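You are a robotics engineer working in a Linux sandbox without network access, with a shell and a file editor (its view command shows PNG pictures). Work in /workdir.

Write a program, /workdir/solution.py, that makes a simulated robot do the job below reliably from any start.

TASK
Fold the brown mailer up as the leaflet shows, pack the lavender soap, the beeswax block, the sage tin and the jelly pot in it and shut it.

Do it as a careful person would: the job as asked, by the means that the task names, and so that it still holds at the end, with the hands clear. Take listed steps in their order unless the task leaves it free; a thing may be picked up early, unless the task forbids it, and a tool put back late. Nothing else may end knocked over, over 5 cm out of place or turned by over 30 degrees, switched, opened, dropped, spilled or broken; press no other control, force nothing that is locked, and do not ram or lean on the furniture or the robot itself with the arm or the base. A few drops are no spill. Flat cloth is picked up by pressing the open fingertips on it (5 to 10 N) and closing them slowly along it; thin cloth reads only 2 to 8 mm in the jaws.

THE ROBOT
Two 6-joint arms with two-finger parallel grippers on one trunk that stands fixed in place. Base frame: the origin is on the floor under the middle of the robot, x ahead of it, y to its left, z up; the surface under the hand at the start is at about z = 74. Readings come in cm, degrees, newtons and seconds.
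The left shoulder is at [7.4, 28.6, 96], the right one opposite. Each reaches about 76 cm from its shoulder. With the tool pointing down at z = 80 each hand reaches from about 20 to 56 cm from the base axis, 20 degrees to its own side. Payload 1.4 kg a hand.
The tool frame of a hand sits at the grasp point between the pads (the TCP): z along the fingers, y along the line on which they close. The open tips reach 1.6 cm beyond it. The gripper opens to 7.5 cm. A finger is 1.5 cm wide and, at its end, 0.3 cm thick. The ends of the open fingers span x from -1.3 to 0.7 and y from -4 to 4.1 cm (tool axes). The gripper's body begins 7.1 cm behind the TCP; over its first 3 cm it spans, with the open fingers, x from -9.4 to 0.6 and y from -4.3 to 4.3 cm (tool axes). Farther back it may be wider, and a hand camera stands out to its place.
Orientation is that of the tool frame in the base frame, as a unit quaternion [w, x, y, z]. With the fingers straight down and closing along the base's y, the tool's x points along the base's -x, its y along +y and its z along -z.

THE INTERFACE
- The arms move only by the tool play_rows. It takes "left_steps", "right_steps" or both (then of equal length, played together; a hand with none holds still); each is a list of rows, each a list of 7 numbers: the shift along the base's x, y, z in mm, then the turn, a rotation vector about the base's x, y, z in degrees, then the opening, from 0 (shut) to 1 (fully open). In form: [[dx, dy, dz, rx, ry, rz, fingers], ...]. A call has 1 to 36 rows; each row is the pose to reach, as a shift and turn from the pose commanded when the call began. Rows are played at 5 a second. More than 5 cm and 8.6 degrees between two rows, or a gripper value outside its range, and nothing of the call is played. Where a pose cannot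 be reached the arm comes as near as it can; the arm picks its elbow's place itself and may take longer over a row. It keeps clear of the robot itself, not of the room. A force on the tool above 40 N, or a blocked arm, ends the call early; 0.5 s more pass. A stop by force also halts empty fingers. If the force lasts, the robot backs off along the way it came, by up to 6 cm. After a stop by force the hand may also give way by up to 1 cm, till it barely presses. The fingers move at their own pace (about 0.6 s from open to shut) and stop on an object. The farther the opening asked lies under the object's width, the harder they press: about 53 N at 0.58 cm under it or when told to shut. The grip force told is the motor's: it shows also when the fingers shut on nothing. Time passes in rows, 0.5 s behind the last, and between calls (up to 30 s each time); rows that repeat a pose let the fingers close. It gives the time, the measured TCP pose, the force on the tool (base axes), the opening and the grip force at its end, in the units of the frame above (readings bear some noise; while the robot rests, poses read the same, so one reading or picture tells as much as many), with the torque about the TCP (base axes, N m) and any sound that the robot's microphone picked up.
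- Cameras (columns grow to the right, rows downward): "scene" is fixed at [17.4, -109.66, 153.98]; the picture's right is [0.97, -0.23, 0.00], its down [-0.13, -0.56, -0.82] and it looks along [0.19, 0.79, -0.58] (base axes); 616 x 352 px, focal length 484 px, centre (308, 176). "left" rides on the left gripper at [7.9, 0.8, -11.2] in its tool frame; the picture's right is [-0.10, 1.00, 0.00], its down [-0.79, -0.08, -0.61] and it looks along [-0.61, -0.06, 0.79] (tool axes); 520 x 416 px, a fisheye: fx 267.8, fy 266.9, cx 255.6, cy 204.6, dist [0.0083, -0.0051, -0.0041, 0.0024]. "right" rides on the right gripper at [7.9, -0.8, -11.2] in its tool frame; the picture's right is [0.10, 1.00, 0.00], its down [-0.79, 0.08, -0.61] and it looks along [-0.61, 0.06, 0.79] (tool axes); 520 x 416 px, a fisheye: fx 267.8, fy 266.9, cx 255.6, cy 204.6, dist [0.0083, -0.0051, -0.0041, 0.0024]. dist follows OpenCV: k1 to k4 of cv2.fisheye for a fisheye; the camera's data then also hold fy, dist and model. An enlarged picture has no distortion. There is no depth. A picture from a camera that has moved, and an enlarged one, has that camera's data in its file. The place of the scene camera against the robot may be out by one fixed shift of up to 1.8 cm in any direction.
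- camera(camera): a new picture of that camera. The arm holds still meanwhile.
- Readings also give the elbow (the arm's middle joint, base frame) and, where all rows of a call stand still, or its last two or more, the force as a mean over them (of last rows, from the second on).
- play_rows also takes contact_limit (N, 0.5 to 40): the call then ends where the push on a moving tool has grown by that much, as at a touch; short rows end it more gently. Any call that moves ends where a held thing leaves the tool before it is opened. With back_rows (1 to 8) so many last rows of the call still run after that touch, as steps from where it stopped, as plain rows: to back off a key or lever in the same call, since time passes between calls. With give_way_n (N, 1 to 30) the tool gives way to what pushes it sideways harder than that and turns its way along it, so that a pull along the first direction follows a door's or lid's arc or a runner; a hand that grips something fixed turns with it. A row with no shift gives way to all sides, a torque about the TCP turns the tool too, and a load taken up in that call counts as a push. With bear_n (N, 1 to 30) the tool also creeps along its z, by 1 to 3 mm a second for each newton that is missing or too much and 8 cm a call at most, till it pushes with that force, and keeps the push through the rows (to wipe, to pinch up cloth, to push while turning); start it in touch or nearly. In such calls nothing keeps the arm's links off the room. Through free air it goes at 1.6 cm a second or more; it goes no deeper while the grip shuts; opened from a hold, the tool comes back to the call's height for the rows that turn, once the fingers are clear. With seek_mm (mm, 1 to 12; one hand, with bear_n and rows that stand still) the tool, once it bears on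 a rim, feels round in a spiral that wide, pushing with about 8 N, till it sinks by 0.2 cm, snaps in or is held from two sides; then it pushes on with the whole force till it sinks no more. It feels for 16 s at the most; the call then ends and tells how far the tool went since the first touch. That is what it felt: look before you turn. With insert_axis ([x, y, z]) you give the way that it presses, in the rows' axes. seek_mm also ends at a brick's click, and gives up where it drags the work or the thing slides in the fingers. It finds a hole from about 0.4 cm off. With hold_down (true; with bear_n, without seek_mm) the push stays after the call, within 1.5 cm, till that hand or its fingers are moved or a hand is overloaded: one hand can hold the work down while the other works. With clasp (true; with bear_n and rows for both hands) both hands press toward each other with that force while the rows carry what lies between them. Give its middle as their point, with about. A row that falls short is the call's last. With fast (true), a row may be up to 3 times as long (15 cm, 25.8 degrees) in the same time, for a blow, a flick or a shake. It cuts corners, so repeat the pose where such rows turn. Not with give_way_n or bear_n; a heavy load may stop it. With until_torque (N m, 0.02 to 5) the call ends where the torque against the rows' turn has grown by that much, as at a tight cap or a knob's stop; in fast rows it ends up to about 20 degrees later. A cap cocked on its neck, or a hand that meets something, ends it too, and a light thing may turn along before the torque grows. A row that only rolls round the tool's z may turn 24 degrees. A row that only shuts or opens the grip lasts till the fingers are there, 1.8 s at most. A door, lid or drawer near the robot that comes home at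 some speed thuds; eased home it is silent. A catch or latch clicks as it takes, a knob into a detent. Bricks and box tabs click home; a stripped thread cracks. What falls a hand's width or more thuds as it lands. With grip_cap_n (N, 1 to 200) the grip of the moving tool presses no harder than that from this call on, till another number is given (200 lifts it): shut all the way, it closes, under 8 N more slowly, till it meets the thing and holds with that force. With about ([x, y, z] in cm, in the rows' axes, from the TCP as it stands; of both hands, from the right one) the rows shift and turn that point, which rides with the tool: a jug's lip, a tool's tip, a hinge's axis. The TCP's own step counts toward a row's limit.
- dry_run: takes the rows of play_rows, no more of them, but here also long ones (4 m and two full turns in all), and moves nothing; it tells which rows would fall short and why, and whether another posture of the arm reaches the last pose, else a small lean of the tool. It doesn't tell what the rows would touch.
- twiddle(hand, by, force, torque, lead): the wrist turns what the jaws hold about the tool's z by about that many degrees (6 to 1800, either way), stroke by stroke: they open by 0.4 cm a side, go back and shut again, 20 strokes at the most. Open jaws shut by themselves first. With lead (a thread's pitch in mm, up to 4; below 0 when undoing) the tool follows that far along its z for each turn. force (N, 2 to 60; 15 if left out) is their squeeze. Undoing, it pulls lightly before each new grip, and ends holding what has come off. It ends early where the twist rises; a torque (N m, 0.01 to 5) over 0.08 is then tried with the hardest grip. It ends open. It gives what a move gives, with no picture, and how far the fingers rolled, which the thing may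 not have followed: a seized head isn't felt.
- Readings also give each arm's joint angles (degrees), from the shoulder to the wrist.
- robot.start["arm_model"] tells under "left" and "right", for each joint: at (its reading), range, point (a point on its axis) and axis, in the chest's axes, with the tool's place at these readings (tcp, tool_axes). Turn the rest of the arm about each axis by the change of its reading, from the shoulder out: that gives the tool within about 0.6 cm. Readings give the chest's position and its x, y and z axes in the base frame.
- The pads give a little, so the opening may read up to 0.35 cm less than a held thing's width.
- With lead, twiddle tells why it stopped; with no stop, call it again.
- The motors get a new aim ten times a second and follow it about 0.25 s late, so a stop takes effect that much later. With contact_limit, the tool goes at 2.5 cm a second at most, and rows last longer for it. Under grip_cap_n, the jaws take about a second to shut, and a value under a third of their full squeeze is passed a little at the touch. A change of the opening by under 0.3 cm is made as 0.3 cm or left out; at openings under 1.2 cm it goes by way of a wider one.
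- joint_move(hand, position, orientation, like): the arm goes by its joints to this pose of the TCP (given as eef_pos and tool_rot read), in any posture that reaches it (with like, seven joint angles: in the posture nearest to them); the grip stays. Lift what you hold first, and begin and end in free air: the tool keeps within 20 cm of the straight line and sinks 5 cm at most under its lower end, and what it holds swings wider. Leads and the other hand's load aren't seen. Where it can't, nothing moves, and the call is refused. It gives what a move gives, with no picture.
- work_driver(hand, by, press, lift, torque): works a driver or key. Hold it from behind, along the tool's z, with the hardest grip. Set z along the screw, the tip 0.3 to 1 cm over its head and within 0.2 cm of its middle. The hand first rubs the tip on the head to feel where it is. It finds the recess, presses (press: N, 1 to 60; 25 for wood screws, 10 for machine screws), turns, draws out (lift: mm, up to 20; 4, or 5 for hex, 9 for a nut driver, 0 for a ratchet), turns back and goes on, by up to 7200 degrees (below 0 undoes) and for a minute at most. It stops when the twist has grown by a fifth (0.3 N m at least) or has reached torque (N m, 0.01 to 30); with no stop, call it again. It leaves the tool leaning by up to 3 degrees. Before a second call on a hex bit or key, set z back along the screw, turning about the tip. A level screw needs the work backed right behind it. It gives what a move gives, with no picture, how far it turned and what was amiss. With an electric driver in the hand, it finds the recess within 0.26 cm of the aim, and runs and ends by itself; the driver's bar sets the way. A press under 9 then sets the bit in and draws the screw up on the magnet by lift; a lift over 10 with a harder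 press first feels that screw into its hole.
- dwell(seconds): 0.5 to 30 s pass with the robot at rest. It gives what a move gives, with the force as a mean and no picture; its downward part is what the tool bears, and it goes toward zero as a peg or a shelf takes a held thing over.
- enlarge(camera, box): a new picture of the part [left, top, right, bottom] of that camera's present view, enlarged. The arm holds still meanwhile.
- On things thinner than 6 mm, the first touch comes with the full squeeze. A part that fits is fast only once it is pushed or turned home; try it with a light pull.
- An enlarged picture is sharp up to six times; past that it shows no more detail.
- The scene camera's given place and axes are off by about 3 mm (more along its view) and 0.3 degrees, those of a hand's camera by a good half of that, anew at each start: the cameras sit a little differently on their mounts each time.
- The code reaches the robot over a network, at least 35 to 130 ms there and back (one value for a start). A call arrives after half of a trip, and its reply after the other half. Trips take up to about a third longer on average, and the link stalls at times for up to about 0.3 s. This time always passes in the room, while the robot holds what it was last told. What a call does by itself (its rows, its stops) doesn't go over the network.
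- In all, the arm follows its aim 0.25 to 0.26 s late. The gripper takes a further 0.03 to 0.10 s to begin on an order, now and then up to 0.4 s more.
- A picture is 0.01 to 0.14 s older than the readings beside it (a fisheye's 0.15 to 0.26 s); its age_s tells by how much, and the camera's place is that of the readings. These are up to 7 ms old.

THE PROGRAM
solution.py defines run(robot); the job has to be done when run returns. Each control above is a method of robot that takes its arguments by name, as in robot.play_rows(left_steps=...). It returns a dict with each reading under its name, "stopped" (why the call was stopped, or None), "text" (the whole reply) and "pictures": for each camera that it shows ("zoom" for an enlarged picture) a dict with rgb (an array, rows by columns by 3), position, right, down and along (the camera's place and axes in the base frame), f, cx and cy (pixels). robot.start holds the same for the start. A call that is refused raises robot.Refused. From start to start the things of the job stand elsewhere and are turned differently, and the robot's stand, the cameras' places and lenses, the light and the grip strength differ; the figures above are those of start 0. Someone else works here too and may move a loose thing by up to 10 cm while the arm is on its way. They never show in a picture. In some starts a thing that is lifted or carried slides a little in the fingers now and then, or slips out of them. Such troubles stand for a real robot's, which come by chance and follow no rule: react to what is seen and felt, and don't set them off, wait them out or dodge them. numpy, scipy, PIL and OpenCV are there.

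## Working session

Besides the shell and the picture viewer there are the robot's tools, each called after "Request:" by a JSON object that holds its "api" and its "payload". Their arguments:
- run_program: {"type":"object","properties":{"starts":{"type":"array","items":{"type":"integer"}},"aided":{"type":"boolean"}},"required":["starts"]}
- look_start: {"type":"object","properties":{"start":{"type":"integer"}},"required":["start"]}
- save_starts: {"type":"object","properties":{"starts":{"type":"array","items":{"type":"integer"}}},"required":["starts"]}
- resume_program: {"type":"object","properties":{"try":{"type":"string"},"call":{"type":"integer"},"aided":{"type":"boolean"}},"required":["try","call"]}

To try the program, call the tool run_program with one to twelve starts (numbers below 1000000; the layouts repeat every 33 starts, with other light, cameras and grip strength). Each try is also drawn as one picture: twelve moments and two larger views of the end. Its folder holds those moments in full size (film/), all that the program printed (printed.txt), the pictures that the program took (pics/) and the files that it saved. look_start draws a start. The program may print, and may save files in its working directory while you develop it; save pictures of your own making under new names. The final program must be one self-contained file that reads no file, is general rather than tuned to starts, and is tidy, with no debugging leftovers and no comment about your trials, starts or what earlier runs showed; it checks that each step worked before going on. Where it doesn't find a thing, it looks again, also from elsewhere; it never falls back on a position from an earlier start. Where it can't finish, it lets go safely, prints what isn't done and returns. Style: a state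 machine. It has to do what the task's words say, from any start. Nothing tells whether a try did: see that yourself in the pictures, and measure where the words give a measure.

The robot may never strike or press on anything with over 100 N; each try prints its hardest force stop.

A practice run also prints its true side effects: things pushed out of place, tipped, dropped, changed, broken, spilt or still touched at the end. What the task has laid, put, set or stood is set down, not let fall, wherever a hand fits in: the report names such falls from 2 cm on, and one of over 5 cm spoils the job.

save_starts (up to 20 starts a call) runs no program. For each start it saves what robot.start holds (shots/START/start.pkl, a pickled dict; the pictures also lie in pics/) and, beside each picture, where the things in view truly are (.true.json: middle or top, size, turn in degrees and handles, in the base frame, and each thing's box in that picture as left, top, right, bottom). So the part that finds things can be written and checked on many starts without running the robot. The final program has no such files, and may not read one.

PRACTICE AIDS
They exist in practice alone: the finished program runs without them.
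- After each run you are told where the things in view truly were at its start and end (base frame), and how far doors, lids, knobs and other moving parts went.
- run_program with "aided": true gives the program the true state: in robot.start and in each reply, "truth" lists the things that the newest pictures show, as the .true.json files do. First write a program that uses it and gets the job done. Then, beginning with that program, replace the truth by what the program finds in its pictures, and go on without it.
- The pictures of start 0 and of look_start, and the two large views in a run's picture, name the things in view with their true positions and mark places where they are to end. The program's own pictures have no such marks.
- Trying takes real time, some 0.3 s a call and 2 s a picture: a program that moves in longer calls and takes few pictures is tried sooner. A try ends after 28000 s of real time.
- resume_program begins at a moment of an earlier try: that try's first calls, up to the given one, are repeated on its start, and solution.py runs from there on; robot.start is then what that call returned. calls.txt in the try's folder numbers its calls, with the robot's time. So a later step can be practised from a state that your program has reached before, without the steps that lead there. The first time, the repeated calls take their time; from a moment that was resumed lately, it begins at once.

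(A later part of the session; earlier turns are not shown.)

```bash
cd /workdir; for s in 165 166 167 171 172 174 177 178 182 184 188 190; do echo "== $s"; cat runs/107_start$s/printed.txt; cmp runs/107_start$s/solution.py solution.py; done; grep -n "was stopped" solution.py; grep -n "^def \|^class \|^    def " solution.py | sed -n 1,400p | awk -F'def |class ' '{printf "%s ", $2}' | cut -c1-6000
```

```text
== 165
pack: the right hand did not get to [40.1  4.2 83.9]
pack: the lavender soap is not in the fingers
== 166
== 167
clear: the beeswax block is not where it was
== 171
== 172
== 174
== 177
back_wall: the left hand was stopped
pack: the left hand finds no room at the jelly pot
pack: the lavender soap is not where it was
== 178
clear: the sage tin is not where it was
== 182
== 184
pack: the right hand did not get to [43.2 -5.2 85. ]
pack: the jelly pot is not in the fingers
== 188
pack: the right hand did not get to [43.1 -5.4 84.9]
pack: the jelly pot is not in the fingers
pack: the right hand finds no room at the lavender soap
== 190
clear: the jelly pot is not where it was
pack: the right hand did not get to [40.1  4.4 84.1]
pack: the lavender soap is not in the fingers
1881:            raise Trouble(f'the {side} hand was stopped')
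unit(v): turn(axis, degrees): turns(axis, degrees): angle_about(axis, a, b): rotvec(R): pose(R=None, p=(0, 0, 0)): inverse(T): apply(T, points): about(point, axis, degrees): twist(x): blend(A, B, s): gap(A, B): flat_pose(x, y, yaw, z=TABLE): yaw_of(T): heading(degrees): shifted(T, shift): wrap(degrees, period=360.0): mirrored(half): make_panels(): panel_poses(angles): inside_outline(outline, points): View: __init__(self, picture): bent(self, theta): project(self, P): rays(self, pixels): Chain: __init__(self, model, chest): forward(self, q): forward_many(self, Q): jacobian(self, q): room(self, Q): postures(self, poses): solve(self, goal, q=None): nearest(self, goal, q, ends): make_chains(start): make_edge_samples(step=0.45): first_hit(poses, origin, targets): make_ancestors(): dots(a, b): subset(edges, which): sample(image, pixels): ramp(values, low, high): prepare(view): visible_edges(view, camera, angles): edge_slopes(view, camera, angles, edges): edge_strength(view, edges, reach): trust_in(strength): agreement(view, camera, angles, reach=2): best_camera_shift(view, edges, covariance): make_rims(step=3.0): rim_points(angles): silhouette(view, camera, rims): search_mailer(sights, angles, guess, shift, degrees): cover(x): read_pose(reply, side): Belief: __init__(self, chains): copy(self): errors(self, side): tool(self, side, q): joints_for(self, side, T, near): postures(self, side, poses): arm_jacobian(self, side, q, point): camera(self, side, q, mount): shifted(self, dx): measured(self, row, miss, spread): angles(self): doubts(self): reset(self, i, spread): expect(self, name, angle, spread): fix(self, names, angle): loosen(self, names, spread): forget_place(self, shift, degrees): nudged(self, shift, degrees): joints_moved(self, side, travel): refine(prior, dx, shot, panels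, reaches): support(view, camera, angles): misjudged(belief, shot): observe(prior, shot): fitted(prior, shot, trusted=2.6): Trouble(Exception): NoRoom(Trouble): Way: __init__(self, T, grip=None, push=(0, 0, 0)): carried(self, frame): ways(path): Arm: __init__(self, side, chain, reply): read(self, reply): rest(self): braced(self, Q, push): leading_to(self, row): commanded(self, aim, lead, push): commands(self, rows): Body: __init__(self, robot): tool(self, side): aimed(self, side): posture(self, side, T, near=None): take(self, reply): anchor(self, side): play(self, plans, **options): move(self, paths, speed=2.5, hold=0, ramp=3.0, leading=0.85, **options): follow(self, side, path, grip): settle(self, sides, within=0.12, tries=3): felt(self, side, height): shoot(self, side): digest(self, shot, least=FOUND): hand_balls(width): arm_balls(belief, side, Q, width, load=None): room_needed(width, count): penalty(ratio): make_panel_points(step=0.7): mailer_points(box, angles, names=NAMES): tree_of(points): room_to(tree, centres, radii, enough=4.0): room_to_plate(centres, radii): room_between(centres, radii, others): Route: __init__(self, belief, side, width, cloud, other, load=None): room(self, Q): free(self, a, b): find(self, start, goal): exits(self, end): search(self, start, goal, attempts): shortened(self, path): hand(tip, along, back): pad(tip, along, back, push, width): drawn_back(T, distance): leaning(towards, degrees): slanting(ahead, left): make_attitudes(): touching(point, towards, attitudes=ATTITUDES): viewing(point, distance, attitudes=ATTITUDES): Station: __init__(self, poses, grip=0.0, push=(0, 0, 0), folds=None, spare=(), dislike=0.0, place=None): way(self, i): Course: __init__(self, side, stations, picks, cost): Planner(Body): __init__(self, robot): balls(self, side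, Q=None, width=None): swept(self, course): mailer(self, folds=None, spare=(), place=None): wake(self, course): awkwardness(self, side, station, others=NOTHING, cloud=NOTHING[:, :3], wanted=True): plan_rigid(self, side, stations, **surroundings): plan_supple(self, side, stations, **surroundings): route(self, side, way, load=None): plum(brown, green): sage(brown, green): lavender(brown, green): honey(brown, green): prism_edges(corners, low, high, step=0.6): painted(edges, face, out): circle(diameter): oblong(length, width): Thing: __init__(self, name, size, least, tint, tinted, plain=np.zeros((0, 5, 3))): likeness(self, view, poses, reach): fit(self, view, camera, guess, shift, rise, degrees): sightings(self, view, camera): points(self): held(self, lean): load(self, held): settings(self, most): make_things(): Lookout(Planner): __init__(self, robot): here(self, side): meant(self, side): tip(self, side): go(self, paths, **options): grip(self, side, width, **options): bring(self, side, way, load=None): retire(self, side, may_yield=True): reach_for(self, side, T): mind(self, but=None, only=None): sight(self, shot): overlook(self, side, point, distance, slant=0): doubt(self): glance(self, side): watch(self, side): arrive(self, side, way): locate_mailer(self, shots, shift, degrees): locate_goods(self, shots): clearness(self, side, T, name, angle): vantage(self, side, name, used): inspect(self, side, name): crease_of(angles, name): spot_on(angles, panel, spot, sense=1): lever(angles, crease, point, towards): tipping(spots, force, way): wall_of(side): pinching(spots, directions): stages(first, last, step): rest_of(most): Touch: __init__(self, side, panel, spot, holds, sidelong=False): at(self, angles): entry(self, T): Hands(Lookout): __init__(self, robot): approach(self, course):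 free_first(self): side_spots(self, side, height=RIM): plan_hold(self, course, spots, force): touch_down(self, side, T): bear_down(self, side, force, pinches=False): hold(self, course, force, lying=True): check_hold(self): let_go(self): choose(self, options, force): prepare(self, options, force=18): shove(self, side, path, speed=1.0): spring(self, crease, angle): creased(self, crease, angle, held=False): loaded(self, touch, folds): finger_station(self, touch, folds, off=0.0, attitudes=None): plan_push(self, touch, crease, angles, off): reached(self, touch, crease, angle): bend(self, creas
```

View /workdir/dev/m_end.png

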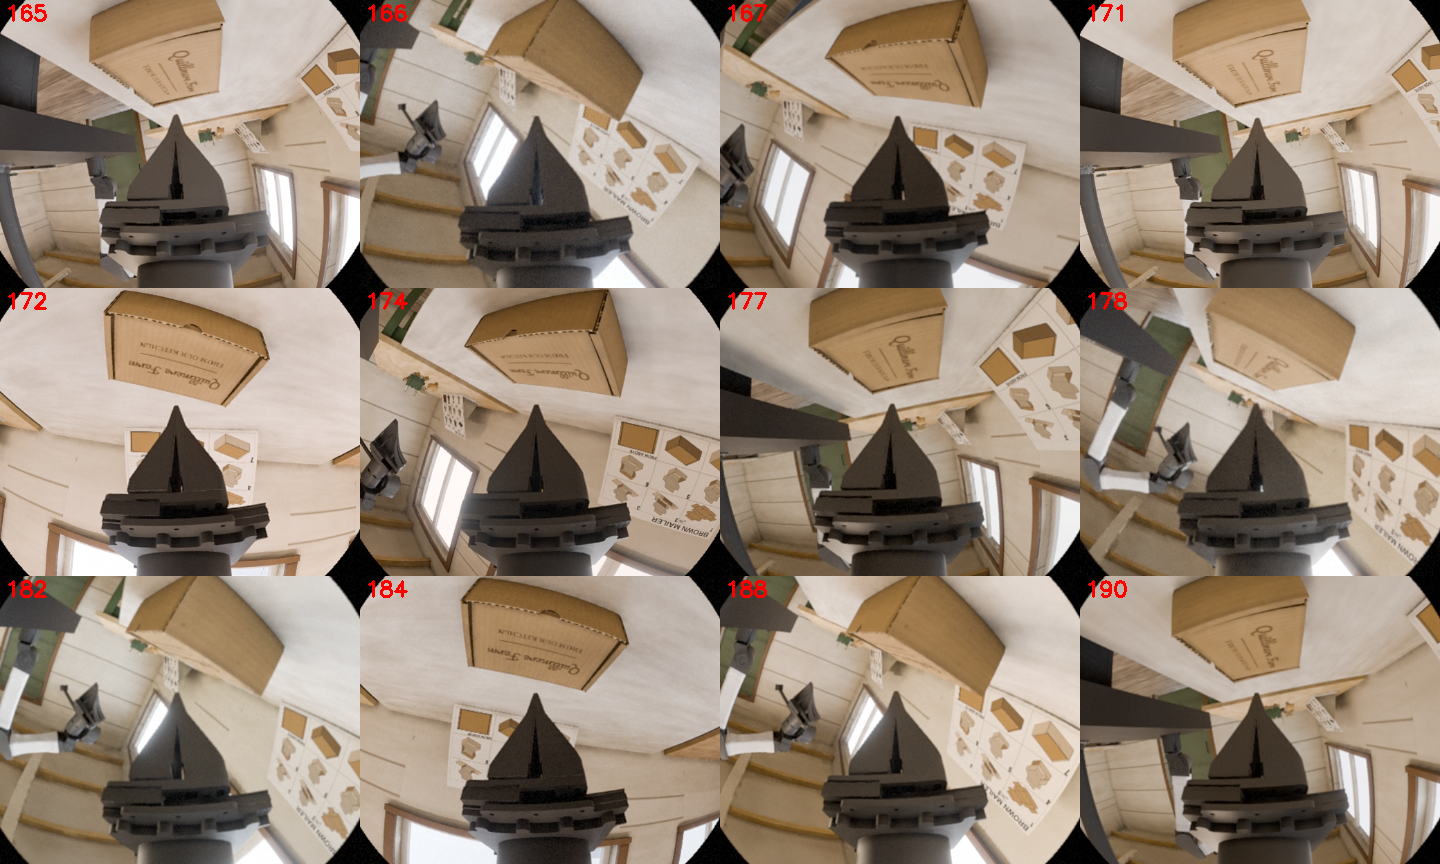

